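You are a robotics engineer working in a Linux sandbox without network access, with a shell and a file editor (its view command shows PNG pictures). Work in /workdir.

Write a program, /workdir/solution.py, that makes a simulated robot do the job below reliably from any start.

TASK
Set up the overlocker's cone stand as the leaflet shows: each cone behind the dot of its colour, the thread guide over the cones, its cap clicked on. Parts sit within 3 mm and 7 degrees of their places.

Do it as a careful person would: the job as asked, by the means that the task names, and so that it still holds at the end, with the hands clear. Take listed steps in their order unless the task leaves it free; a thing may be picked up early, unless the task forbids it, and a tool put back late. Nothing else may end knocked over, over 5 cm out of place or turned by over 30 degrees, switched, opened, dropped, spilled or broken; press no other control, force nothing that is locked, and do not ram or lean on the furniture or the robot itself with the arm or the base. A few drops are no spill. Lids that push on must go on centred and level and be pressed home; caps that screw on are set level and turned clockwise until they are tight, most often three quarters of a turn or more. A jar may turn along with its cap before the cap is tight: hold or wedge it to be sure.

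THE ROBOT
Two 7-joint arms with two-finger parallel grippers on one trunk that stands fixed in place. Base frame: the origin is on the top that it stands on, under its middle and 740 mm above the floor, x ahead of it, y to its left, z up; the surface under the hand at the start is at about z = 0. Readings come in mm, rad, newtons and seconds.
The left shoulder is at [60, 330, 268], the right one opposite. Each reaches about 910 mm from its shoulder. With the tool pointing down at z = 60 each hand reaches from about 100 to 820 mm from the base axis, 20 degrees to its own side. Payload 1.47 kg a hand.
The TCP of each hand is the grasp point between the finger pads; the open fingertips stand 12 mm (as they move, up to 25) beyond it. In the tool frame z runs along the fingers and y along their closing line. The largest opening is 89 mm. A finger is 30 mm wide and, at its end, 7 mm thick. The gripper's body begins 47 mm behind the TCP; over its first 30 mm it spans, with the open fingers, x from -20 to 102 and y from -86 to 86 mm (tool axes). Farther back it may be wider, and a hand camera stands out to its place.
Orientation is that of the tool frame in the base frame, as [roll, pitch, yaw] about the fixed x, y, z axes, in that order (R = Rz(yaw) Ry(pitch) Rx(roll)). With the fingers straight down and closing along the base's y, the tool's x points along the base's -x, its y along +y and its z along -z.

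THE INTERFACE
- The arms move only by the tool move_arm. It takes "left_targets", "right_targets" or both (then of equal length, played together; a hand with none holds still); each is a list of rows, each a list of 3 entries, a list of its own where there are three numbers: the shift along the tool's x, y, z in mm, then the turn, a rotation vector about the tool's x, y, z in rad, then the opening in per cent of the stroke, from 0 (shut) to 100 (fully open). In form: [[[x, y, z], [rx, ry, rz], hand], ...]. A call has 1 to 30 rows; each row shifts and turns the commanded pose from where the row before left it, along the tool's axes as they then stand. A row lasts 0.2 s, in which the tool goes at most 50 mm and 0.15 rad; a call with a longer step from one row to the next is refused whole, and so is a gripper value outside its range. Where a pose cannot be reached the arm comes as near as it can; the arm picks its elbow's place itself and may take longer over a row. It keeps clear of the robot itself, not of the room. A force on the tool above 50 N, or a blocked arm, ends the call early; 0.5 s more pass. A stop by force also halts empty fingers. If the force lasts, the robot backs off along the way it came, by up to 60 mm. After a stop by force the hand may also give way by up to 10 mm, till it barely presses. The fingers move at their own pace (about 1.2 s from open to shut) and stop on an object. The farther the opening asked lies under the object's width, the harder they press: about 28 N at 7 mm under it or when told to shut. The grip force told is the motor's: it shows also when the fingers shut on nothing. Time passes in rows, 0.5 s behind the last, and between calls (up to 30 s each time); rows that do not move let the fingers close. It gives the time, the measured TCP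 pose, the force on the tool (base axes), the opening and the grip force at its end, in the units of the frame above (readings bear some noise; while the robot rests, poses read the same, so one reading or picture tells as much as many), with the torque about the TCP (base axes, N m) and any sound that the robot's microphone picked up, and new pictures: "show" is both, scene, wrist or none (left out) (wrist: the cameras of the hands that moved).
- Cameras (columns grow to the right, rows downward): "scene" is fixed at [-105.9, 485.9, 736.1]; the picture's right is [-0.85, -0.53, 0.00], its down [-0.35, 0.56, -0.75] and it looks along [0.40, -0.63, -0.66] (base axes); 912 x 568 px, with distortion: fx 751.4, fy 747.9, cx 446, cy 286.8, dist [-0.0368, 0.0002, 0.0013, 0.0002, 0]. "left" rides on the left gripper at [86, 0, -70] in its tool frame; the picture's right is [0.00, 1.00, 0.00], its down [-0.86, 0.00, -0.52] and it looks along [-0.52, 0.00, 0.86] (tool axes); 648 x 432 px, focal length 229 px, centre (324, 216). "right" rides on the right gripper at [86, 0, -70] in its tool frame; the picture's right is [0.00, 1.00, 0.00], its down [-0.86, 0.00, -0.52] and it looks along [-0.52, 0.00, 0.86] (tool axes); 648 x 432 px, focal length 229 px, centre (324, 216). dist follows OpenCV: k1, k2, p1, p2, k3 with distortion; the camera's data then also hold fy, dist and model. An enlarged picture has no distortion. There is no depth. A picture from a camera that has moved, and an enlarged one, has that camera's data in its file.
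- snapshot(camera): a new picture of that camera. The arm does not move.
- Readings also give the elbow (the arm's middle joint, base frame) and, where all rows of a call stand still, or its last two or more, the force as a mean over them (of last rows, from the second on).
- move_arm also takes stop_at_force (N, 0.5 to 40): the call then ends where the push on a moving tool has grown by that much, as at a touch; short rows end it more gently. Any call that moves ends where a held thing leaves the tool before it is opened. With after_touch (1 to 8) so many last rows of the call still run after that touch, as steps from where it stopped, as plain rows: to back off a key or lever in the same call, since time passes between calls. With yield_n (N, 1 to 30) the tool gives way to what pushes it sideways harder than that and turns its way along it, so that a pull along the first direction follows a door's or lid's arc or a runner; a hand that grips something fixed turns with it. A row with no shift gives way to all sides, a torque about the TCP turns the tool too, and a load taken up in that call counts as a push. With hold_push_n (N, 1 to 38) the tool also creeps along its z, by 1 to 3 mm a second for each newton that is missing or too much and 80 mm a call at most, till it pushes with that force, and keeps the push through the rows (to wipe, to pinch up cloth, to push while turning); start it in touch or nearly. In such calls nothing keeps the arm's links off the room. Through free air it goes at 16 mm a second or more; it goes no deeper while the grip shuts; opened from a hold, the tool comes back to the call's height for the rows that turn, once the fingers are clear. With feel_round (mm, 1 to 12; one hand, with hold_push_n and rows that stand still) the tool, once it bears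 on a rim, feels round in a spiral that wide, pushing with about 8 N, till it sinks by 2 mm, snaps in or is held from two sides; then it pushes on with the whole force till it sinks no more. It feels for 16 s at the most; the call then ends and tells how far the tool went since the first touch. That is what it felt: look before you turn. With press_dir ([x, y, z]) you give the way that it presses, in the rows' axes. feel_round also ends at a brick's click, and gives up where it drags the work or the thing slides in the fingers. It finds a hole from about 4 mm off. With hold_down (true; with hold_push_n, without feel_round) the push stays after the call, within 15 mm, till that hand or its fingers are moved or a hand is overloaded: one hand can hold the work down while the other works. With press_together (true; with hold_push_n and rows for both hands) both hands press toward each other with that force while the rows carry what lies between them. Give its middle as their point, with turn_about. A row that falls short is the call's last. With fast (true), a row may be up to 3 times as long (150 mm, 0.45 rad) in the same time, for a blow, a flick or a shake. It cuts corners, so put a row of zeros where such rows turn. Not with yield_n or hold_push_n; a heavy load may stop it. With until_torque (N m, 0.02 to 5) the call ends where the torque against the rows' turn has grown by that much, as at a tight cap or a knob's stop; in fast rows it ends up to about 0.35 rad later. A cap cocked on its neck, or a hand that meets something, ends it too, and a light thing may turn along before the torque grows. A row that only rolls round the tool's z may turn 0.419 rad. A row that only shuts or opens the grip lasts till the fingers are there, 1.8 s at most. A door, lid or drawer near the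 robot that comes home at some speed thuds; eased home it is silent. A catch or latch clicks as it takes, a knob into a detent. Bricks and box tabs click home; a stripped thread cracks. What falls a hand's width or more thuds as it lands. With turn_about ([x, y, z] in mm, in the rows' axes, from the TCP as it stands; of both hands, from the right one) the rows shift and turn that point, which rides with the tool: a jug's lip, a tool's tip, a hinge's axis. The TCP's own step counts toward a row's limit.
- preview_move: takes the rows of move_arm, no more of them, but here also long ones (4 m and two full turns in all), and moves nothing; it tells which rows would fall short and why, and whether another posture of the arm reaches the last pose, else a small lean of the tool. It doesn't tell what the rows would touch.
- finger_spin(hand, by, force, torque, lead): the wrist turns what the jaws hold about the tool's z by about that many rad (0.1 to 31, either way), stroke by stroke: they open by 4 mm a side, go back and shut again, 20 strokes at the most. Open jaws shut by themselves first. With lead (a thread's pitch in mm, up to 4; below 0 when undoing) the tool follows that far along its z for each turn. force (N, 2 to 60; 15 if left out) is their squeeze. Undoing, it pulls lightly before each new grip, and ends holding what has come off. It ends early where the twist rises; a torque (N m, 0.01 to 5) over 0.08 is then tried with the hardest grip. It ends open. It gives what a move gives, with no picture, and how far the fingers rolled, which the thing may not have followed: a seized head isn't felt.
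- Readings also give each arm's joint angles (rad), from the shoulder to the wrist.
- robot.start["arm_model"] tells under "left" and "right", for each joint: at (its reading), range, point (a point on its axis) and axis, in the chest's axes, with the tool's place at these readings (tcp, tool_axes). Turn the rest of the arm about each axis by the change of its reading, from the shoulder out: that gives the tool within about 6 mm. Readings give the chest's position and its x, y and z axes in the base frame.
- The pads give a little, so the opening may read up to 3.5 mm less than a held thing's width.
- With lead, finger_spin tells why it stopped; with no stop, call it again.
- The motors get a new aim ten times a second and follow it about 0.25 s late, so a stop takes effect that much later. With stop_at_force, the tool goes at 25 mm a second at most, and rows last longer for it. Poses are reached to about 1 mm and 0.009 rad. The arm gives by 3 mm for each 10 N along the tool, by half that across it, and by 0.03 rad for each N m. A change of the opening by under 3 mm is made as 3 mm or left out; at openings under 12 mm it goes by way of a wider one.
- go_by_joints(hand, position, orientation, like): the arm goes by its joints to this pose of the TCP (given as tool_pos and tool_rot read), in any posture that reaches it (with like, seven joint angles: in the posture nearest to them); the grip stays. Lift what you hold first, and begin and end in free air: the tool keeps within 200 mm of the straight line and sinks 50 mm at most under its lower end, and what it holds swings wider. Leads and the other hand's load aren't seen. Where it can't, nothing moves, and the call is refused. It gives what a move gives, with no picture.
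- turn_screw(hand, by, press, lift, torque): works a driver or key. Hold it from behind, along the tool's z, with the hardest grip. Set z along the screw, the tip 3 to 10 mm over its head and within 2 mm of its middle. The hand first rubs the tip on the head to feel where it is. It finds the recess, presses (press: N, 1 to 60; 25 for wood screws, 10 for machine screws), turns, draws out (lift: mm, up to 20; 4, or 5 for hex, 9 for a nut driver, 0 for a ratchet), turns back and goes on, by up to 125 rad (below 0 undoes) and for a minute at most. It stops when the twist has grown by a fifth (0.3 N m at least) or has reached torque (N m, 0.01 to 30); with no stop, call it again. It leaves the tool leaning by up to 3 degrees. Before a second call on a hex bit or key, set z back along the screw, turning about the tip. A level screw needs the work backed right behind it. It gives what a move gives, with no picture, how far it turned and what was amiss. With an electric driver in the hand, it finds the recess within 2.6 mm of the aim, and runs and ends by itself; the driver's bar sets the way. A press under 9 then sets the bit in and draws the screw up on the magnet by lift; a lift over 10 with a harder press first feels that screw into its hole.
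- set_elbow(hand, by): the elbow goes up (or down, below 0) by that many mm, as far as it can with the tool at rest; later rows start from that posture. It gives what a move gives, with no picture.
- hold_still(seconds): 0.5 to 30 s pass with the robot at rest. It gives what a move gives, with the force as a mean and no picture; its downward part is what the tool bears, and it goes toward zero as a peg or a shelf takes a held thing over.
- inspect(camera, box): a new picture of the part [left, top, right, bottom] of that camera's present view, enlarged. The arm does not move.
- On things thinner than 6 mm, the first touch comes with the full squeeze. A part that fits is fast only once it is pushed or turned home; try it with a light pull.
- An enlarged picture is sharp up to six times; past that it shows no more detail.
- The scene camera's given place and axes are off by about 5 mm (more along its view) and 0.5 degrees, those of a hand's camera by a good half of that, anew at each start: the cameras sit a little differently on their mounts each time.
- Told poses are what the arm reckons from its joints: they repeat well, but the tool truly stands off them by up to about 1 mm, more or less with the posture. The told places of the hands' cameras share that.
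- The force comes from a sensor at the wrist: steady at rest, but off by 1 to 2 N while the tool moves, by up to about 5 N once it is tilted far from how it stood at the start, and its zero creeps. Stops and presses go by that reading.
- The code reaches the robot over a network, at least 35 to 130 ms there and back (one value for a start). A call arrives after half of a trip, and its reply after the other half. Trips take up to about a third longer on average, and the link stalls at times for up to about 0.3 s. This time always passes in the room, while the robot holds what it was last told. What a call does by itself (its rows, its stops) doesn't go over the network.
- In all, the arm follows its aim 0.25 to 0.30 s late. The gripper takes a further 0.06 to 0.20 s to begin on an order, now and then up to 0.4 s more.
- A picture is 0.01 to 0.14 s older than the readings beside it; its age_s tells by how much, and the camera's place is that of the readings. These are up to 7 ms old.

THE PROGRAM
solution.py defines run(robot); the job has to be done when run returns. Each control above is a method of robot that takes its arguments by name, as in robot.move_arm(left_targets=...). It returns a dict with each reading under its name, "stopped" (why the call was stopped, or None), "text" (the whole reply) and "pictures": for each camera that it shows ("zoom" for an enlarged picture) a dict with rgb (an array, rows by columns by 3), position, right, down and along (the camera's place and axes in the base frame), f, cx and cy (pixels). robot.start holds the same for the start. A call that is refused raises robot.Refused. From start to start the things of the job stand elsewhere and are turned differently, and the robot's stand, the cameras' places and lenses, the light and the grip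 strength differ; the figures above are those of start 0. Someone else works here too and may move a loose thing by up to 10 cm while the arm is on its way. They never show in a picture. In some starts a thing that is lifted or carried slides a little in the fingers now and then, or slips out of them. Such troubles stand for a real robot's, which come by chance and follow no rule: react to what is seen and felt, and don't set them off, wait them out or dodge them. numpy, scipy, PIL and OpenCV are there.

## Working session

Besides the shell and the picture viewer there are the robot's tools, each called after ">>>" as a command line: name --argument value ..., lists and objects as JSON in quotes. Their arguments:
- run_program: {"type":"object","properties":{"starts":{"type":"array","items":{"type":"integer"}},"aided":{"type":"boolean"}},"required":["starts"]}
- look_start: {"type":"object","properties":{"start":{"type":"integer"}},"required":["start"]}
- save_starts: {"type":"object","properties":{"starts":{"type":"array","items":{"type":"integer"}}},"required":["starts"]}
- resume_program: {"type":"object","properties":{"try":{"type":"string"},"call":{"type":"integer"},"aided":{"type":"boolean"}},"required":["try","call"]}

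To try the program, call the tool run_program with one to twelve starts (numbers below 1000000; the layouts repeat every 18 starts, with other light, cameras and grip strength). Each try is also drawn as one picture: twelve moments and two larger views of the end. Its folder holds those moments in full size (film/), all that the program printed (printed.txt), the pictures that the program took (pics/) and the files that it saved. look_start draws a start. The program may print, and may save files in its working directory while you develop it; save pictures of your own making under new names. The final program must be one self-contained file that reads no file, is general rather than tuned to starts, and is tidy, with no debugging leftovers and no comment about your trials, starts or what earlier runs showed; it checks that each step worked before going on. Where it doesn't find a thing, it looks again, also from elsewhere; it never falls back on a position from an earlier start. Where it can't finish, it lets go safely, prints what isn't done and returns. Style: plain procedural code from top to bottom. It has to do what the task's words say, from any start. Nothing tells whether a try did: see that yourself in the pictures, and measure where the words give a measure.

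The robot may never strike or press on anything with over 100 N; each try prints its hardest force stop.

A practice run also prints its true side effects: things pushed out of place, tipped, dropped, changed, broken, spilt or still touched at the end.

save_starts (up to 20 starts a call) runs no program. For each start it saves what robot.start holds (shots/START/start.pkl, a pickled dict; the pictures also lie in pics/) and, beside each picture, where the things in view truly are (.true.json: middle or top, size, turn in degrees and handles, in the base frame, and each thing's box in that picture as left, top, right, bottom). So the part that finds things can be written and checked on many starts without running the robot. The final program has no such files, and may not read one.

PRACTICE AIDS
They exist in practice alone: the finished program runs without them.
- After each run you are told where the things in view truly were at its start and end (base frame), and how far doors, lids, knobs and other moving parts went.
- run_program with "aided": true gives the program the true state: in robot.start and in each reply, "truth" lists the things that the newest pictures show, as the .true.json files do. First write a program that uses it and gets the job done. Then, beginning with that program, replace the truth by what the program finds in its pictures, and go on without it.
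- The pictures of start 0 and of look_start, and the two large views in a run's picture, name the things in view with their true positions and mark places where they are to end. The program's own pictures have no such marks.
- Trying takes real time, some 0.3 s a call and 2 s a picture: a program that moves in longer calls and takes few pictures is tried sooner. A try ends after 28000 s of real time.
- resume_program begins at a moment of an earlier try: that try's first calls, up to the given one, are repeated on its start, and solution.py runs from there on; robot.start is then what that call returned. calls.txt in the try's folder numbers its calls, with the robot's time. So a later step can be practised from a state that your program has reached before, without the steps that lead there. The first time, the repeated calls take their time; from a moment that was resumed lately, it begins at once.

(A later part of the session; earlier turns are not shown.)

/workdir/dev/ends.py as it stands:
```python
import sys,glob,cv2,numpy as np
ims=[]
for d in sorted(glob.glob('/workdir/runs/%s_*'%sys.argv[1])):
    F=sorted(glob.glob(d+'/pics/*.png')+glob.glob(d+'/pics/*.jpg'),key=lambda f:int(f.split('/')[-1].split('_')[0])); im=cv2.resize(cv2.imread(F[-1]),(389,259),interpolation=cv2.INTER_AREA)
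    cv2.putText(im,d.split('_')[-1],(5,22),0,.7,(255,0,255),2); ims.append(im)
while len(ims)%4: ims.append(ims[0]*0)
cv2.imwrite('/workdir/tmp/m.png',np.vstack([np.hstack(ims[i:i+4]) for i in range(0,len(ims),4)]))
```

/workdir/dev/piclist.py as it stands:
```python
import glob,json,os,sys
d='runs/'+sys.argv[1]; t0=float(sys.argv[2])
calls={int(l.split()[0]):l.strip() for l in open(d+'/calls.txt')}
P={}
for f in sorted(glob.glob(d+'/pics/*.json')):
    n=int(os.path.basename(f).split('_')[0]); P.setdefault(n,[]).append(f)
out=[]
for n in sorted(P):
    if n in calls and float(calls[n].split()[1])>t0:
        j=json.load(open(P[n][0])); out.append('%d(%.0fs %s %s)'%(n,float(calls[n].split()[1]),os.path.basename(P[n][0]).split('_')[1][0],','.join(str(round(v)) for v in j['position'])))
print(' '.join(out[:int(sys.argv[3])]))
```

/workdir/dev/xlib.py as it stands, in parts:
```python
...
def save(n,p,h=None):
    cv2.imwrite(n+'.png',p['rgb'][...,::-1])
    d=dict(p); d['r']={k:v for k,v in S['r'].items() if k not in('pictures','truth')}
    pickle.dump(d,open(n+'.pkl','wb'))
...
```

>>> run_program --starts '[227,228,229,230,231,232,233,234]'

```text
start 227: the program ran to its end; ended at 996 s after 693 calls; force stops 0; side effects: none; picture: runs/048_start227/film.png
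truly, at the start (base frame, mm): spool pin middle [232.0, 473.0, 59.0], turned -90.0 degrees; cone holder middle [307.0, -104.0, 28.0], turned 66.0 degrees; yellow overlock cone middle [433.0, 344.0, 65.0], turned -157.0 degrees; spool pin middle [232.0, 421.0, 59.0], turned -90.0 degrees; cone holder middle [469.0, -288.0, 28.0], turned -136.0 degrees; green overlock cone middle [322.0, 445.0, 65.0], turned -90.0 degrees; spool pin middle [232.0, 369.0, 59.0], turned -90.0 degrees; felt cushion middle [252.0, -304.0, 14.0], turned -87.0 degrees; cone holder middle [420.0, -134.0, 28.0], turned -15.0 degrees; blue overlock cone middle [411.0, 464.0, 65.0], turned -35.0 degrees; spool pin middle [232.0, 317.0, 59.0], turned -90.0 degrees; felt cushion middle [335.0, -182.0, 14.0], turned -154.0 degrees; cone holder middle [393.0, -275.0, 28.0], turned 10.0 degrees; red overlock cone middle [322.0, 345.0, 65.0], turned -90.0 degrees; thick mast middle [407.0, 265.0, 92.0], turned -90.0 degrees; thin mast middle [357.0, -55.0, 66.0], turned -90.0 degrees
truly, at the end (base frame, mm): felt cushion middle [257.0, 215.0, 36.0], turned 146.0 degrees; yellow overlock cone middle [257.0, 214.0, 97.0], turned -147.0 degrees; felt cushion middle [257.0, -13.0, 36.0], turned -72.0 degrees; green overlock cone middle [256.0, 138.0, 97.0], turned -170.0 degrees; felt cushion middle [257.0, 62.0, 36.0], turned -148.0 degrees; blue overlock cone middle [258.0, 61.0, 97.0], turned -125.0 degrees; felt cushion middle [257.0, 138.0, 36.0], turned -93.0 degrees; red overlock cone middle [256.0, -15.0, 97.0], turned -80.0 degrees; thick mast middle [306.0, 101.0, 100.0], turned 0.0 degrees; thin mast middle [302.0, 101.0, 212.0], turned 0.0 degrees; thread guide middle [277.0, 101.0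, 250.0], turned -91.0 degrees; mast cap middle [299.0, 101.0, 268.0], turned -22.0 degrees
thick mast 1: it does not go into its seat
The cone stand is set up.

start 228: the program ran to its end; ended at 936 s after 675 calls; force stops 0; side effects: none; picture: runs/048_start228/film.png
truly, at the start (base frame, mm): spool pin middle [232.0, 173.0, 59.0], turned -90.0 degrees; felt cushion middle [36.0, -429.0, 5.0], turned 136.0 degrees; cone holder middle [319.0, -410.0, 28.0], turned -180.0 degrees; yellow overlock cone middle [439.0, 58.0, 65.0], turned 164.0 degrees; spool pin middle [232.0, 121.0, 59.0], turned -90.0 degrees; felt cushion middle [266.0, -497.0, 14.0], turned 109.0 degrees; cone holder middle [330.0, -629.0, 28.0], turned 42.0 degrees; green overlock cone middle [322.0, 145.0, 65.0], turned -90.0 degrees; spool pin middle [232.0, 69.0, 59.0], turned -90.0 degrees; felt cushion middle [139.0, -587.0, 5.0], turned 174.0 degrees; cone holder middle [441.0, -426.0, 28.0], turned 39.0 degrees; blue overlock cone middle [422.0, 145.0, 65.0], turned -90.0 degrees; spool pin middle [232.0, 17.0, 59.0], turned -90.0 degrees; felt cushion middle [350.0, -544.0, 14.0], turned 103.0 degrees; cone holder middle [424.0, -503.0, 28.0], turned -90.0 degrees; red overlock cone middle [341.0, 41.0, 65.0], turned 164.0 degrees
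truly, at the end (base frame, mm): spool pin middle [257.0, -86.0, 63.0], turned 180.0 degrees; felt cushion middle [258.0, -314.0, 36.0], turned 23.0 degrees; cone holder middle [258.0, -239.0, 60.0], turned -170.0 degrees; yellow overlock cone middle [257.0, -87.0, 97.0], turned -176.0 degrees; spool pin middle [257.0, -162.0, 63.0], turned -120.0 degrees; felt cushion middle [257.0, -238.0, 36.0], turned 92.0 degrees; cone holder middle [257.0, -86.0, 60.0], turned 122.0 degrees; green overlock cone middle [257.0, -163.0, 97.0], turned -130.0 degrees; spool pin middle [257.0, -238.0, 63.0], turned -110.0 degrees; felt cushion middle [257.0, -86.0, 36.0], turned -65.0 degrees; cone holder middle [257.0, -162.0, 60.0], turned 9.0 degrees; blue overlock cone middle [258.0, -239.0, 97.0], turned -130.0 degrees; spool pin middle [257.0, -314.0, 63.0], turned -110.0 degrees; felt cushion middle [257.0, -163.0, 36.0], turned -148.0 degrees; cone holder middle [258.0, -314.0, 60.0], turned -4.0 degrees; red overlock cone middle [257.0, -314.0, 97.0], turned 124.0 degrees
holder 3: the fingers did not close on it as they should
The cone stand is set up.

start 229: the program ran to its end; ended at 993 s after 709 calls; force stops 0; side effects: none; picture: runs/048_start229/film.png
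truly, at the start (base frame, mm): spool pin middle [232.0, 173.0, 59.0], turned -90.0 degrees; felt cushion middle [101.0, -436.0, 5.0], turned 73.0 degrees; cone holder middle [419.0, -374.0, 28.0], turned -5.0 degrees; yellow overlock cone middle [406.0, 39.0, 65.0], turned 3.0 degrees; spool pin middle [232.0, 121.0, 59.0], turned -90.0 degrees; felt cushion middle [275.0, -583.0, 14.0], turned 19.0 degrees; cone holder middle [364.0, -598.0, 28.0], turned -86.0 degrees; green overlock cone middle [322.0, 145.0, 65.0], turned -90.0 degrees; spool pin middle [232.0, 69.0, 59.0], turned -90.0 degrees; felt cushion middle [119.0, -594.0, 5.0], turned 48.0 degrees; cone holder middle [414.0, -433.0, 28.0], turned 90.0 degrees; blue overlock cone middle [422.0, 145.0, 65.0], turned -90.0 degrees; spool pin middle [232.0, 17.0, 59.0], turned -90.0 degrees; felt cushion middle [320.0, -479.0, 14.0], turned -157.0 degrees; cone holder middle [410.0, -532.0, 28.0], turned -162.0 degrees; red overlock cone middle [322.0, 45.0, 65.0], turned -90.0 degrees
truly, at the end (base frame, mm): spool pin middle [257.0, -86.0, 63.0], turned -87.0 degrees; felt cushion middle [257.0, -314.0, 36.0], turned -129.0 degrees; cone holder middle [257.0, -314.0, 60.0], turned -56.0 degrees; yellow overlock cone middle [257.0, -85.0, 97.0], turned 3.0 degrees; spool pin middle [257.0, -162.0, 63.0], turned -101.0 degrees; felt cushion middle [257.0, -162.0, 36.0], turned 148.0 degrees; cone holder middle [257.0, -86.0, 60.0], turned 129.0 degrees; green overlock cone middle [257.0, -162.0, 97.0], turned -130.0 degrees; spool pin middle [257.0, -238.0, 63.0], turned 119.0 degrees; felt cushion middle [257.0, -86.0, 36.0], turned -141.0 degrees; cone holder middle [258.0, -238.0, 60.0], turned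 100.0 degrees; blue overlock cone middle [257.0, -238.0, 97.0], turned -40.0 degrees; spool pin middle [257.0, -314.0, 63.0], turned -111.0 degrees; felt cushion middle [257.0, -237.0, 36.0], turned -105.0 degrees; cone holder middle [258.0, -161.0, 60.0], turned -162.0 degrees; red overlock cone middle [258.0, -314.0, 97.0], turned 170.0 degrees
holder 4: the fingers did not close on it as they should
thick mast 1: it does not go into its seat
The cone stand is set up.

start 230: the program ran to its end; ended at 992 s after 663 calls; force stops 0; side effects: none; picture: runs/048_start230/film.png
truly, at the start (base frame, mm): spool pin middle [232.0, 273.0, 59.0], turned -90.0 degrees; felt cushion middle [179.0, -328.0, 11.0], turned 115.0 degrees; cone holder middle [363.0, -331.0, 28.0], turned 105.0 degrees; yellow overlock cone middle [410.0, 158.0, 65.0], turned -67.0 degrees; spool pin middle [232.0, 221.0, 59.0], turned -90.0 degrees; felt cushion middle [97.0, -467.0, 5.0], turned 52.0 degrees; cone holder middle [362.0, -519.0, 28.0], turned 127.0 degrees; green overlock cone middle [322.0, 245.0, 65.0], turned -90.0 degrees; spool pin middle [232.0, 169.0, 59.0], turned -90.0 degrees; felt cushion middle [247.0, -450.0, 14.0], turned -18.0 degrees; cone holder middle [424.0, -315.0, 28.0], turned -90.0 degrees; blue overlock cone middle [422.0, 245.0, 65.0], turned -90.0 degrees; spool pin middle [232.0, 117.0, 59.0], turned -90.0 degrees; felt cushion middle [354.0, -407.0, 14.0], turned -111.0 degrees; cone holder middle [437.0, -392.0, 28.0], turned 116.0 degrees; red overlock cone middle [322.0, 145.0, 65.0], turned -90.0 degrees
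truly, at the end (base frame, mm): felt cushion middle [258.0, -214.0, 36.0], turned 63.0 degrees; yellow overlock cone middle [256.0, 14.0, 97.0], turned -87.0 degrees; felt cushion middle [257.0, -138.0, 36.0], turned 11.0 degrees; green overlock cone middle [257.0, -63.0, 97.0], turned -139.0 degrees; felt cushion middle [257.0, -62.0, 36.0], turned 103.0 degrees; blue overlock cone middle [257.0, -139.0, 97.0], turned 140.0 degrees; felt cushion middle [257.0, 14.0, 36.0], turned -40.0 degrees; red overlock cone middle [258.0, -215.0, 97.0], turned 160.0 degrees; thick mast middle [306.0, -100.0, 100.0], turned 180.0 degrees; thin mast middle [302.0, -100.0, 212.0], turned -90.0 degrees; thread guide middle [277.0, -100.0, 250.0], turned -91.0 degrees; mast cap middle [299.0, -100.0, 268.0], turned -21.0 degrees
The cone stand is set up.

start 231: the program ran to its end; ended at 855 s after 616 calls; force stops 0; side effects: none; picture: runs/048_start231/film.png
truly, at the start (base frame, mm): spool pin middle [232.0, 223.0, 59.0], turned -90.0 degrees; felt cushion middle [240.0, -365.0, 14.0], turned -90.0 degrees; cone holder middle [332.0, -365.0, 28.0], turned -90.0 degrees; yellow overlock cone middle [422.0, 95.0, 65.0], turned -90.0 degrees; spool pin middle [232.0, 171.0, 59.0], turned -90.0 degrees; felt cushion middle [272.0, -537.0, 14.0], turned 149.0 degrees; cone holder middle [360.0, -556.0, 28.0], turned 116.0 degrees; green overlock cone middle [322.0, 195.0, 65.0], turned -90.0 degrees; spool pin middle [232.0, 119.0, 59.0], turned -90.0 degrees; cone holder middle [424.0, -365.0, 28.0], turned -90.0 degrees; blue overlock cone middle [402.0, 214.0, 65.0], turned -98.0 degrees; spool pin middle [232.0, 67.0, 59.0], turned -90.0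 degrees; felt cushion middle [332.0, -453.0, 14.0], turned -90.0 degrees; cone holder middle [419.0, -472.0, 28.0], turned 53.0 degrees; red overlock cone middle [322.0, 95.0, 65.0], turned -90.0 degrees; thick mast middle [407.0, 15.0, 92.0], turned -90.0 degrees
truly, at the end (base frame, mm): felt cushion middle [257.0, -188.0, 36.0], turned -106.0 degrees; yellow overlock cone middle [257.0, -36.0, 97.0], turned -100.0 degrees; felt cushion middle [257.0, -36.0, 36.0], turned -110.0 degrees; green overlock cone middle [256.0, -113.0, 97.0], turned -130.0 degrees; felt cushion middle [257.0, -264.0, 36.0], turned -117.0 degrees; blue overlock cone middle [257.0, -189.0, 97.0], turned 172.0 degrees; felt cushion middle [257.0, -112.0, 36.0], turned 101.0 degrees; red overlock cone middle [258.0, -263.0, 97.0], turned -110.0 degrees; thick mast middle [306.0, -150.0, 100.0], turned -90.0 degrees; thin mast middle [302.0, -150.0, 212.0], turned -90.0 degrees; thread guide middle [277.0, -150.0, 250.0], turned -90.0 degrees; mast cap middle [299.0, -150.0, 268.0], turned -20.0 degrees
The cone stand is set up.

start 232: the program ran to its end; ended at 844 s after 610 calls; force stops 0; side effects: none; picture: runs/048_start232/film.png
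truly, at the start (base frame, mm): spool pin middle [232.0, 323.0, 59.0], turned -90.0 degrees; felt cushion middle [266.0, -258.0, 14.0], turned -168.0 degrees; cone holder middle [443.0, -216.0, 28.0], turned 165.0 degrees; yellow overlock cone middle [408.0, 208.0, 65.0], turned -176.0 degrees; spool pin middle [232.0, 271.0, 59.0], turned -90.0 degrees; felt cushion middle [210.0, -349.0, 14.0], turned 140.0 degrees; cone holder middle [324.0, -461.0, 28.0], turned -2.0 degrees; green overlock cone middle [308.0, 308.0, 65.0], turned -2.0 degrees; spool pin middle [232.0, 219.0, 59.0], turned -90.0 degrees; cone holder middle [427.0, -283.0, 28.0], turned 96.0 degrees; blue overlock cone middle [402.0, 301.0, 65.0], turned -84.0 degrees; spool pin middle [232.0, 167.0, 59.0], turned -90.0 degrees; felt cushion middle [332.0, -353.0, 14.0], turned -90.0 degrees; cone holder middle [461.0, -380.0, 28.0], turned 44.0 degrees; red overlock cone middle [322.0, 195.0, 65.0], turned -90.0 degrees; thick mast middle [407.0, 115.0, 92.0], turned -90.0 degrees
truly, at the end (base frame, mm): felt cushion middle [257.0, -88.0, 36.0], turned 142.0 degrees; yellow overlock cone middle [258.0, 64.0, 97.0], turned 164.0 degrees; felt cushion middle [257.0, -164.0, 36.0], turned 31.0 degrees; green overlock cone middle [257.0, -13.0, 97.0], turned -82.0 degrees; felt cushion middle [257.0, -12.0, 36.0], turned -101.0 degrees; blue overlock cone middle [258.0, -90.0, 97.0], turned 146.0 degrees; felt cushion middle [258.0, 64.0, 36.0], turned -58.0 degrees; red overlock cone middle [258.0, -165.0, 97.0], turned 170.0 degrees; thick mast middle [306.0, -50.0, 100.0], turned 180.0 degrees; thin mast middle [302.0, -50.0, 212.0], turned -90.0 degrees; thread guide middle [277.0,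 -49.0, 250.0], turned -90.0 degrees; mast cap middle [299.0, -49.0, 268.0], turned 39.0 degrees
The cone stand is set up.

start 233: the program ran to its end; ended at 938 s after 692 calls; force stops 0; side effects: none; picture: runs/048_start233/film.png
truly, at the start (base frame, mm): spool pin middle [232.0, 173.0, 59.0], turned -90.0 degrees; felt cushion middle [184.0, -417.0, 12.0], turned 154.0 degrees; cone holder middle [332.0, -415.0, 28.0], turned -90.0 degrees; yellow overlock cone middle [422.0, 45.0, 65.0], turned -90.0 degrees; spool pin middle [232.0, 121.0, 59.0], turned -90.0 degrees; cone holder middle [332.0, -591.0, 28.0], turned -90.0 degrees; green overlock cone middle [322.0, 162.0, 65.0], turned 32.0 degrees; spool pin middle [232.0, 69.0, 59.0], turned -90.0 degrees; felt cushion middle [247.0, -549.0, 14.0], turned 142.0 degrees; cone holder middle [395.0, -437.0, 28.0], turned -179.0 degrees; blue overlock cone middle [422.0, 145.0, 65.0], turned -90.0 degrees; spool pin middle [232.0, 17.0, 59.0], turned -90.0 degrees; felt cushion middle [332.0, -503.0, 14.0], turned -90.0 degrees; cone holder middle [482.0, -512.0, 26.0], turned 57.0 degrees; red overlock cone middle [331.0, 64.0, 65.0], turned 25.0 degrees; thick mast middle [407.0, -35.0, 92.0], turned -90.0 degrees
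truly, at the end (base frame, mm): spool pin middle [257.0, -86.0, 63.0], turned 180.0 degrees; felt cushion middle [257.0, -314.0, 36.0], turned 104.0 degrees; cone holder middle [257.0, -237.0, 60.0], turned -89.0 degrees; yellow overlock cone middle [257.0, -84.0, 97.0], turned -90.0 degrees; spool pin middle [257.0, -162.0, 63.0], turned -100.0 degrees; felt cushion middle [257.0, -85.0, 36.0], turned 138.0 degrees; cone holder middle [258.0, -85.0, 60.0], turned -1.0 degrees; green overlock cone middle [257.0, -164.0, 97.0], turned 123.0 degrees; spool pin middle [257.0, -238.0, 63.0], turned -110.0 degrees; felt cushion middle [258.0, -162.0, 36.0], turned -84.0 degrees; cone holder middle [257.0, -162.0, 60.0], turned 151.0 degrees; blue overlock cone middle [258.0, -239.0, 97.0], turned -118.0 degrees; spool pin middle [257.0, -314.0, 63.0], turned -110.0 degrees; felt cushion middle [257.0, -237.0, 36.0], turned 60.0 degrees; cone holder middle [258.0, -314.0, 60.0], turned -115.0 degrees; red overlock cone middle [257.0, -314.0, 97.0], turned -85.0 degrees
felt 3: the fingers met something on the way down
The cone stand is set up.

start 234: the program ran to its end; ended at 1120 s after 801 calls; force stops 0; side effects: none; picture: runs/048_start234/film.png
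truly, at the start (base frame, mm): spool pin middle [182.0, 173.0, 59.0], turned -90.0 degrees; felt cushion middle [29.0, -429.0, 5.0], turned -20.0 degrees; cone holder middle [282.0, -415.0, 28.0], turned -90.0 degrees; yellow overlock cone middle [372.0, 45.0, 65.0], turned -90.0 degrees; spool pin middle [182.0, 121.0, 59.0], turned -90.0 degrees; felt cushion middle [38.0, -582.0, 5.0], turned 135.0 degrees; cone holder middle [327.0, -611.0, 28.0], turned -95.0 degrees; green overlock cone middle [272.0, 145.0, 65.0], turned -90.0 degrees; spool pin middle [182.0, 69.0, 59.0], turned -90.0 degrees; felt cushion middle [235.0, -604.0, 14.0], turned -71.0 degrees; cone holder middle [353.0, -419.0, 28.0], turned -76.0 degrees; blue overlock cone middle [372.0, 145.0, 65.0], turned -90.0 degrees; spool pin middle [182.0, 17.0, 59.0], turned -90.0 degrees; felt cushion middle [282.0, -503.0, 14.0], turned -90.0 degrees; cone holder middle [350.0, -526.0, 28.0], turned -109.0 degrees; red overlock cone middle [272.0, 45.0, 65.0], turned -90.0 degrees
truly, at the end (base frame, mm): spool pin middle [207.0, -86.0, 63.0], turned -170.0 degrees; felt cushion middle [207.0, -313.0, 36.0], turned 136.0 degrees; yellow overlock cone middle [207.0, -87.0, 97.0], turned -80.0 degrees; spool pin middle [207.0, -162.0, 63.0], turned -110.0 degrees; felt cushion middle [207.0, -162.0, 36.0], turned 165.0 degrees; green overlock cone middle [208.0, -163.0, 97.0], turned -120.0 degrees; felt cushion middle [207.0, -237.0, 36.0], turned 157.0 degrees; blue overlock cone middle [207.0, -238.0, 97.0], turned 127.0 degrees; felt cushion middle [206.0, -86.0, 36.0], turned 16.0 degrees; red overlock cone middle [207.0, -314.0, 97.0], turned -168.0 degrees; thick mast middle [256.0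, -200.0, 100.0], turned 180.0 degrees; thin mast middle [252.0, -200.0, 212.0], turned -90.0 degrees; thread guide middle [227.0, -199.0, 250.0], turned -91.0 degrees; mast cap middle [249.0, -199.0, 268.0], turned -20.0 degrees
felt 4: the fingers did not close on it as they should
felt 1: it slipped out of the fingers
cone 1: it slipped out of the fingers
cone 2: it slipped out of the fingers
The cone stand is set up.
```

```bash
cd /workdir; export OMP_NUM_THREADS=1 OPENBLAS_NUM_THREADS=1; python3 dev/ends.py 048; python3 - <<'E'
from PIL import Image, ImageDraw
import glob
fs=sorted(glob.glob('runs/048_start*/film.png'))
W=Image.new('RGB',(4*420,2*330))
for i,f in enumerate(fs):
    im=Image.open(f).convert('RGB').crop((100,640,520,970))
    ImageDraw.Draw(im).text((5,5),f.split('/')[1],fill=(255,0,255))
    W.paste(im,((i%4)*420,(i//4)*330))
W.save('tmp/m2.png')
E
python3 dev/piclist.py 048_start227 700 45; python3 dev/piclist.py 048_start229 700 45; sed -n 124,156p solution.py; grep -n "does not go" runs/04[3-6]_*/log.txt runs/04[3-6]_*/printed.txt | head
```

```text
468(700s l 277,272,322) 471(704s z 276,273,264) 481(712s z 226,-95,350) 482(712s z 226,-95,350) 487(722s z 226,-94,195) 488(722s z 226,-95,195) 492(727s z 226,-94,286) 497(737s l 494,480,323) 500(739s z 495,481,264) 510(748s z 272,-22,351) 511(748s z 272,-21,351) 516(755s z 270,-22,195) 517(757s z 270,-22,195) 521(762s z 272,-24,195) 522(763s z 272,-24,195) 525(765s z 272,-23,287) 529(773s l 407,448,322) 532(776s z 408,447,263) 542(786s z 272,54,351) 543(787s z 272,54,351) 548(794s z 271,54,194) 549(796s z 271,54,194) 553(798s z 272,54,194) 554(798s z 272,54,194) 557(821s z 272,54,286) 561(826s l 460,428,322) 564(830s z 460,428,264) 574(838s z 272,300,352) 575(845s z 272,300,352) 580(851s z 274,301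,196) 581(853s z 274,301,196) 584(857s z 273,301,287) 589(866s l 407,353,323) 592(867s z 407,353,318) 602(878s z 392,101,298) 603(881s z 392,101,298) 605(881s z 392,101,247) 606(883s z 392,101,246) 621(900s z 392,99,293) 622(901s z 392,99,293) 624(905s z 393,100,245) 625(907s z 393,99,244) 643(928s z 219,103,288) 644(929s z 219,103,288) 646(929s z 220,101,252)
472(705s z 272,-400,269) 473(709s z 272,-400,269) 481(720s z 272,-399,245) 485(728s r 247,2,322) 488(730s z 247,2,262) 504(750s z 228,-232,351) 505(751s z 228,-232,351) 510(756s z 228,-232,197) 511(759s z 228,-232,197) 514(764s z 227,-232,286) 520(769s r 488,202,322) 523(772s z 489,201,263) 534(789s z 259,-151,350) 535(789s z 258,-151,351) 540(799s z 257,-151,193) 541(799s z 257,-151,193) 544(803s z 256,-152,286) 548(806s r 267,210,322) 551(809s z 267,212,263) 562(822s z 258,-76,352) 563(824s z 258,-76,352) 568(830s z 257,-75,195) 569(830s z 257,-75,195) 572(832s z 258,-76,287) 576(841s r 405,123,323) 579(845s z 406,125,263) 589(854s z 258,0,351) 590(854s z 258,1,351) 596(865s z 258,3,194) 597(866s z 258,3,194) 600(870s z 258,2,194) 601(872s z 258,2,194) 606(880s z 257,2,287) 610(882s r 406,52,322) 613(886s z 406,52,317) 623(897s z 394,-200,298) 624(898s z 394,-200,298) 627(902s z 393,-199,248) 628(904s z 393,-199,248) 642(918s z 395,-200,291) 643(920s z 395,-200,292) 645(922s z 394,-199,246) 646(922s z 394,-199,246) 664(943s z 219,-200,291) 665(944s z 219,-200,292)
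# How a part is handled. height: its length; sides: in how many ways it fits (0 if it is round);
# tips: where on it the fingertips go; width: what it measures there; waist and girth: the same when it
# is found lying; widest: the most that a good grip reads; wide or narrow, and squeeze: the openings
# before and in the grip; depth: how far it slides from the mouth of its seat to the bottom; short: how
# far above the bottom it is let go; gaps: from how high over the mouth it is lined up.
# The thick mast is held under its collar, which cannot slide through the fingers.
HANDLING = {
    'pin': SimpleNamespace(height=100, sides=0, tips=56, width=8, waist=30, girth=8, widest=11,
                           wide=30, narrow=15, squeeze=0, depth=18, short=0, gaps=[30]),
    'felt': SimpleNamespace(height=10, sides=0, tips=0.5, width=50, waist=0.5, girth=50, widest=56,
                            wide=68, narrow=60, squeeze=49, depth=82, short=16, gaps=[55]),
    'holder': SimpleNamespace(height=38, sides=0, tips=14, width=38, waist=8, girth=38, widest=45,
                              wide=56, narrow=48, squeeze=0, depth=72, short=0, gaps=[50]),
    'cone': SimpleNamespace(height=112, sides=0, tips=62, width=48, waist=52, girth=49, widest=56,
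                            wide=66, narrow=57, squeeze=0, depth=72, short=0, gaps=[85]),
    'thick mast': SimpleNamespace(height=165, sides=4, tips=96, width=14, waist=78, girth=14, widest=20.5,
                                  wide=40, narrow=24, squeeze=0, depth=31.7, short=0, gaps=[60, 15]),
    'thin mast': SimpleNamespace(height=114, sides=4, tips=92, width=10, waist=33, girth=14, widest=12.5,
                                 wide=32, narrow=18, squeeze=0, depth=27, short=0, gaps=[45, 9]),
    'guide': SimpleNamespace(height=14, sides=1, tips=2, width=22, waist=2, girth=22, widest=25,
                             wide=44, narrow=28, squeeze=0, depth=25, short=0, gaps=[45]),
    'cap': SimpleNamespace(height=20, sides=0, tips=5, width=24, waist=2, girth=23, widest=27,
                           wide=42, narrow=30, squeeze=0, depth=11, short=0, gaps=[35]),
    'fingertips': SimpleNamespace(sides=0, width=0, wide=0, narrow=0),
}
STANDS_ALONE = ('felt', 'holder', 'cone', 'guide', 'cap')
COMES_IN = {'pin': 'rack', 'thick mast': 'tall block', 'thin mast': 'low block', 'guide': 'rests'}
RESTS_ON = {'pin': 'plate', 'felt': 'pin', 'holder': 'pin', 'cone': 'plate',
            'thick mast': 'plate', 'thin mast': 'thick mast', 'guide': 'thin mast', 'cap': 'thin mast'}
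FOOT = {'pin': 4, 'felt': 18, 'holder': 28, 'cone': 32,         # how high over the foot of what it rests on
        'thick mast': 8.3, 'thin mast': 138, 'guide': 89, 'cap': 103}
SAG = np.array([-6, 0, 0, 0, -0.1, 0])      # how the guide's weight leans it within the play of the masts

runs/044_start207/printed.txt:2:thick mast 1: it does not go into its seat
```

View /workdir/tmp/m.png

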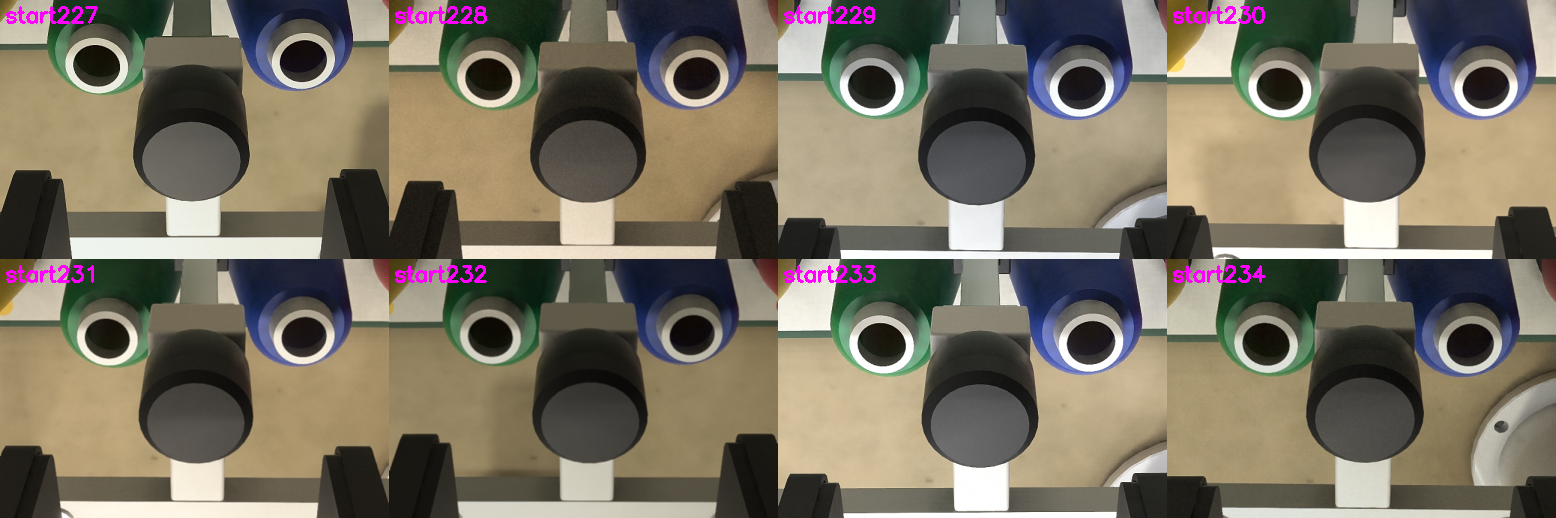

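View /workdir/tmp/m2.png

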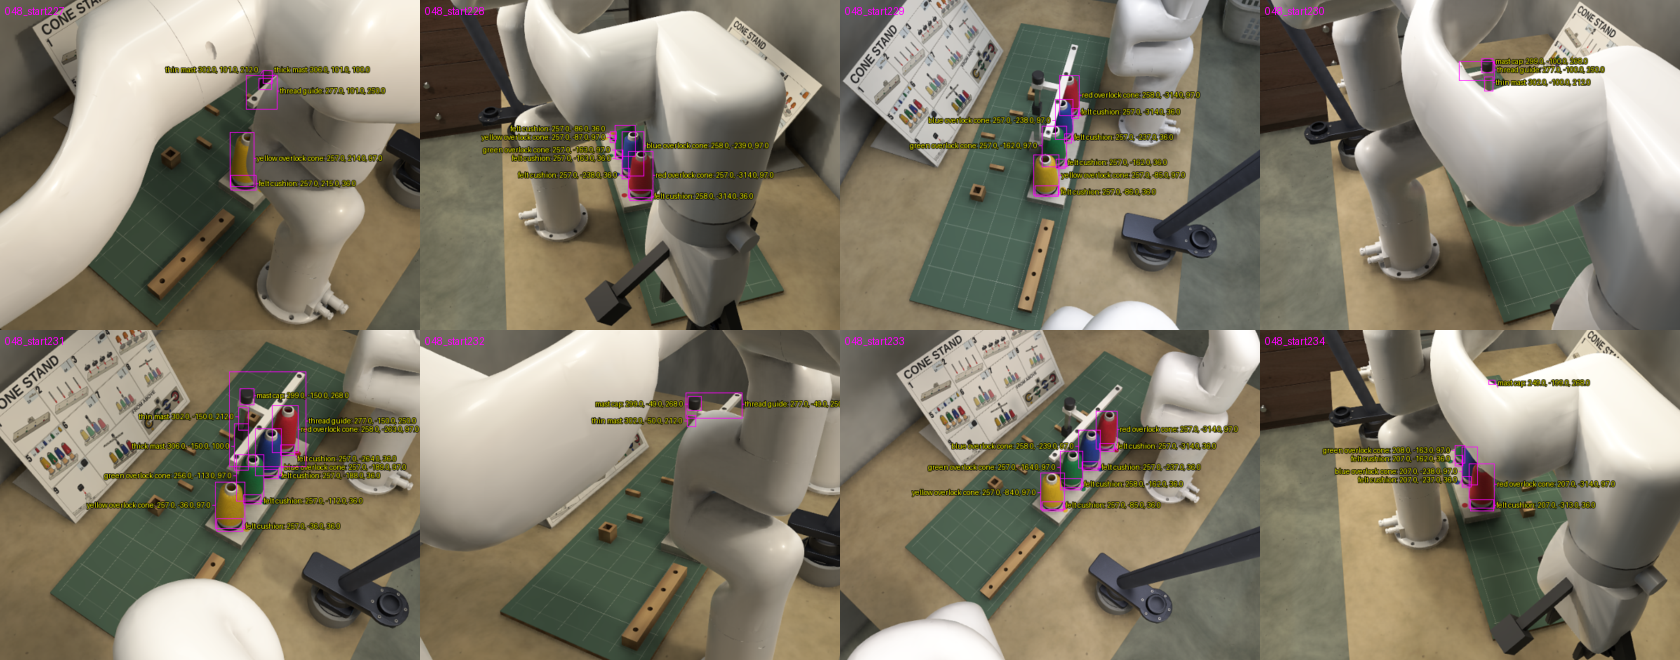

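```bash
cd /workdir; export OMP_NUM_THREADS=1 OPENBLAS_NUM_THREADS=1; awk '$1>=600 && $1<=665' runs/048_start229/calls.txt | tr '\n' ';' ; echo; python3 dev/piclist.py 048_start229 880 30;  cat dev/pics.py | head -30; grep -n "def measure_grip" -A48 solution.py; grep -n "def press" -A22 solution.py; python3 dev/pics.py 048_start229 4 0.6 623 624 627 628 642 643 645 646 664 665 667 668
```

```text
600 870.1 s move_arm;601 871.6 s move_arm;602 872.8 s move_arm;603 872.9 s preview_move;604 874.3 s move_arm;605 878.6 s go_by_joints;606 880.2 s move_arm;607 880.3 s inspect;608 880.8 s inspect;609 881.9 s move_arm;610 882.0 s inspect;611 882.3 s inspect;612 883.3 s move_arm;613 886.5 s move_arm;614 887.8 s move_arm;615 889.7 s move_arm;616 890.9 s move_arm;617 892.1 s move_arm;618 892.2 s inspect;619 892.3 s preview_move;620 893.2 s move_arm;621 896.9 s go_by_joints;622 897.0 s snapshot;623 897.1 s preview_move;624 898.5 s move_arm;625 898.6 s inspect;626 900.0 s move_arm;627 902.0 s move_arm;628 903.5 s move_arm;629 905.2 s hold_still;630 907.1 s move_arm;631 907.1 s preview_move;632 908.8 s move_arm;633 910.2 s go_by_joints;634 911.0 s move_arm;635 911.1 s inspect;636 911.5 s inspect;637 912.7 s move_arm;638 912.8 s inspect;639 913.1 s inspect;640 914.1 s move_arm;641 917.4 s move_arm;642 918.4 s move_arm;643 920.1 s move_arm;644 921.3 s move_arm;645 922.4 s move_arm;646 922.5 s inspect;647 922.7 s preview_move;648 923.5 s move_arm;649 925.6 s go_by_joints;650 925.7 s snapshot;651 925.8 s preview_move;652 929.7 s move_arm;653 929.8 s inspect;654 930.9 s move_arm;655 933.0 s move_arm;656 934.4 s move_arm;657 936.2 s hold_still;658 938.0 s move_arm;659 938.1 s preview_move;660 940.1 s move_arm;661 941.4 s go_by_joints;662 942.5 s move_arm;663 942.5 s inspect;664 942.9 s inspect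;665 944.3 s move_arm;
606(880s z 257,2,287) 610(882s r 406,52,322) 613(886s z 406,52,317) 623(897s z 394,-200,298) 624(898s z 394,-200,298) 627(902s z 393,-199,248) 628(904s z 393,-199,248) 642(918s z 395,-200,291) 643(920s z 395,-200,292) 645(922s z 394,-199,246) 646(922s z 394,-199,246) 664(943s z 219,-200,291) 665(944s z 219,-200,292) 667(948s z 220,-199,253) 668(949s z 220,-199,253) 675(958s z 221,-199,316) 679(960s r 443,-357,331) 682(966s z 444,-357,267) 692(978s z 395,-199,412) 693(980s z 395,-199,412) 695(984s z 392,-199,379) 696(986s z 392,-199,379) 703(993s z 392,-200,403)
import glob,sys,cv2,numpy as np
d='runs/'+sys.argv[1]; cols=int(sys.argv[2]); sc=float(sys.argv[3]); ims=[]
for n in sys.argv[4:]:
    f=glob.glob(d+'/pics/%03d_*.png'%int(n))[0]; im=cv2.resize(cv2.imread(f),(int(648*sc),int(432*sc)),interpolation=cv2.INTER_AREA)
    cv2.putText(im,n,(5,22),0,.7,(255,0,255),2); ims.append(im)
while len(ims)%cols: ims.append(ims[0]*0)
cv2.imwrite('/workdir/tmp/m.png',np.vstack([np.hstack(ims[i:i+cols]) for i in range(0,len(ims),cols)]))
1289:def measure_grip(job, plan, jolted=False):
1290-    """Measures how the held part lies in the fingers.
1291-
1292-    One picture tells little along its line of sight, so the part is taken to have slid outward,
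1293-    or to have been gripped off its middle, or to have swung after a jolt, but not all at once.
1294-    """
1295-    tool, kind = tool_pose(job, plan.hand), plan.item.kind
1296-    squeezed = job.now[plan.hand + '_grip_width'] / 54 if kind == 'felt' else 1
1297-    start, pads = tool @ np.diag([1, squeezed, 1, 1]) @ inverse(plan.grip), tool @ shift(z=15)
1298-    points = head(thing(kind, start)) if kind == 'guide' else moved(start, SKINS[kind])
1299-    views = [look_closely(job, plan.hand, points, 14)]
1300-
1301-    def trial(handicap, change, slack, span):
1302-        held = thing(kind, change_in(pads, change) @ start)
1303-        held.score = fit(views, held, [], pads, slack, span) - handicap
1304-        return held
1305-
1306-    in_line = plan.grip[2, 2] < -0.98
1307-    tight, loose = (0.006, 0.025, 0.004), (3, 1, 3, 0.01, 0.08, 0.01)
1308-    trials = [trial(0.002 * z, (0, 0, z, 0, 0, 0), (0.4, 1, 4, *tight), (0, 2.4, 7)) for z in (0, 11, 22)]
1309-    trials += [trial(0.05, (x, 0, 1, 0, 0, 0), (3, 1, 0.3, *tight), (2.4, 2.4, 0)) for x in (-5, 0, 5)]
1310-    if jolted or not in_line:
1311-        trials += [trial(0.04, (0, 0, 0, 0, swing, 0), (0.4, 1, 1, *tight), (0, 2.4, 2.4)) for swing in (-0.1, -0.05, 0.05, 0.1)]
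1312-    if not in_line:
1313-        trials.append(trial(0, np.zeros(6), loose, (6, 0, 12)))
1314-    if max(held.score for held in trials) < 0.55 and (jolted or not in_line):
1315-        trials += [trial(0.1 + 0.05 * in_line, (0, 0, 0, 0, swing, 0), loose, (18, 0, 14)) for swing in (0, 0.2, -0.2, 0.45, -0.45)]
1316-    held = max(trials, key=lambda held: held.score)
1317-    if held.score > 0.36:
1318-        plan.grip = plan.grip @ inverse(tool) @ start @ inverse(held.pose) @ tool
1319-
1320-
1321-def fit_pin(job, views, pin, slot, others):
1322-    """Fits a pin in the plate, where it can lean any way within the play of its hole."""
1323-    pivot = seat_of(job, 'pin', slot) @ shift(z=10)
1324-    trials = [thing('pin', pivot @ turn(*tilt) @ shift(z=-10)) for tilt in [(0, 0, 0), *disc(0.04, 0)[::5]]]
1325-    for trial in trials:
1326-        trial.score = fit(views, trial, others, pivot, (0.4, 0.4, 0.1, 0.02, 0.02, 0))
1327-    best = max(trials, key=lambda trial: trial.score - 0.3 * lean(trial.pose))
1328-    pin.pose, pin.score = best.pose, best.score
1329-
1330-
1331-def fit_guide(job, views, guide, others):
1332-    """Fits the guide on its masts, which lean with it."""
1333-    guide.score = fit(views, guide, others, guide.pose, (2, 2, 0.2, 0.015, 0.015, 0.01), (8, 8, 0))
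1334-    foot = seat_of(job, 'thick mast', 0)
1335-    x, y, z = moved(inverse(foot), guide.pose[:3, 3])
1336-    job.fitted['thin mast', 0].pose = foot @ turn(-y / z, x / z) @ shift(z=FOOT['thin mast'])
1337-
343:def press(job, hand, seat, force, seconds=1.2, **options):
344-    """Pushes down along a seat's axis."""
345-    rows = rows_to(job, hand, job.aim[hand], 1) * round(seconds / 0.2)
346-    way = -seat[:3, 2] @ job.aim[hand][:3, :3]
347-    if way[2] < 0.98:
348-        options['press_dir'] = way.tolist()
349-    command(job, hand, job.robot.move_arm, **{hand + '_targets': rows}, hold_push_n=force, **options)
350-
351-
352-def arc(hand, start, goal, flipped, count):
353-    """Poses on the way round the arm's own axis, with the wrist rolling through its free range."""
354-    ends = []
355-    for pose in (start, goal):
356-        twist = heading(pose) - bearing(hand, pose)
357-        place = [bearing(hand, pose), radius(hand, pose), pose[2, 3], wrapped(twist) if flipped else twist % (2 * np.pi)]
358-        slant = inverse(around(hand, *place)) @ pose
359-        ends.append(np.r_[place, Rotation.from_matrix(slant[:3, :3]).as_rotvec()])
360-    return [around(hand, *place[:4]) @ turn(*place[4:]) for place in np.linspace(*ends, count + 1)[1:]]
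361-
362-
363-def by_joints(job, hand, goal, flipped):
364-    """Goes to a pose by the joints, which also puts the elbow back up. Returns False if it cannot."""
365-    arm = posture(hand, goal, flipped)
```

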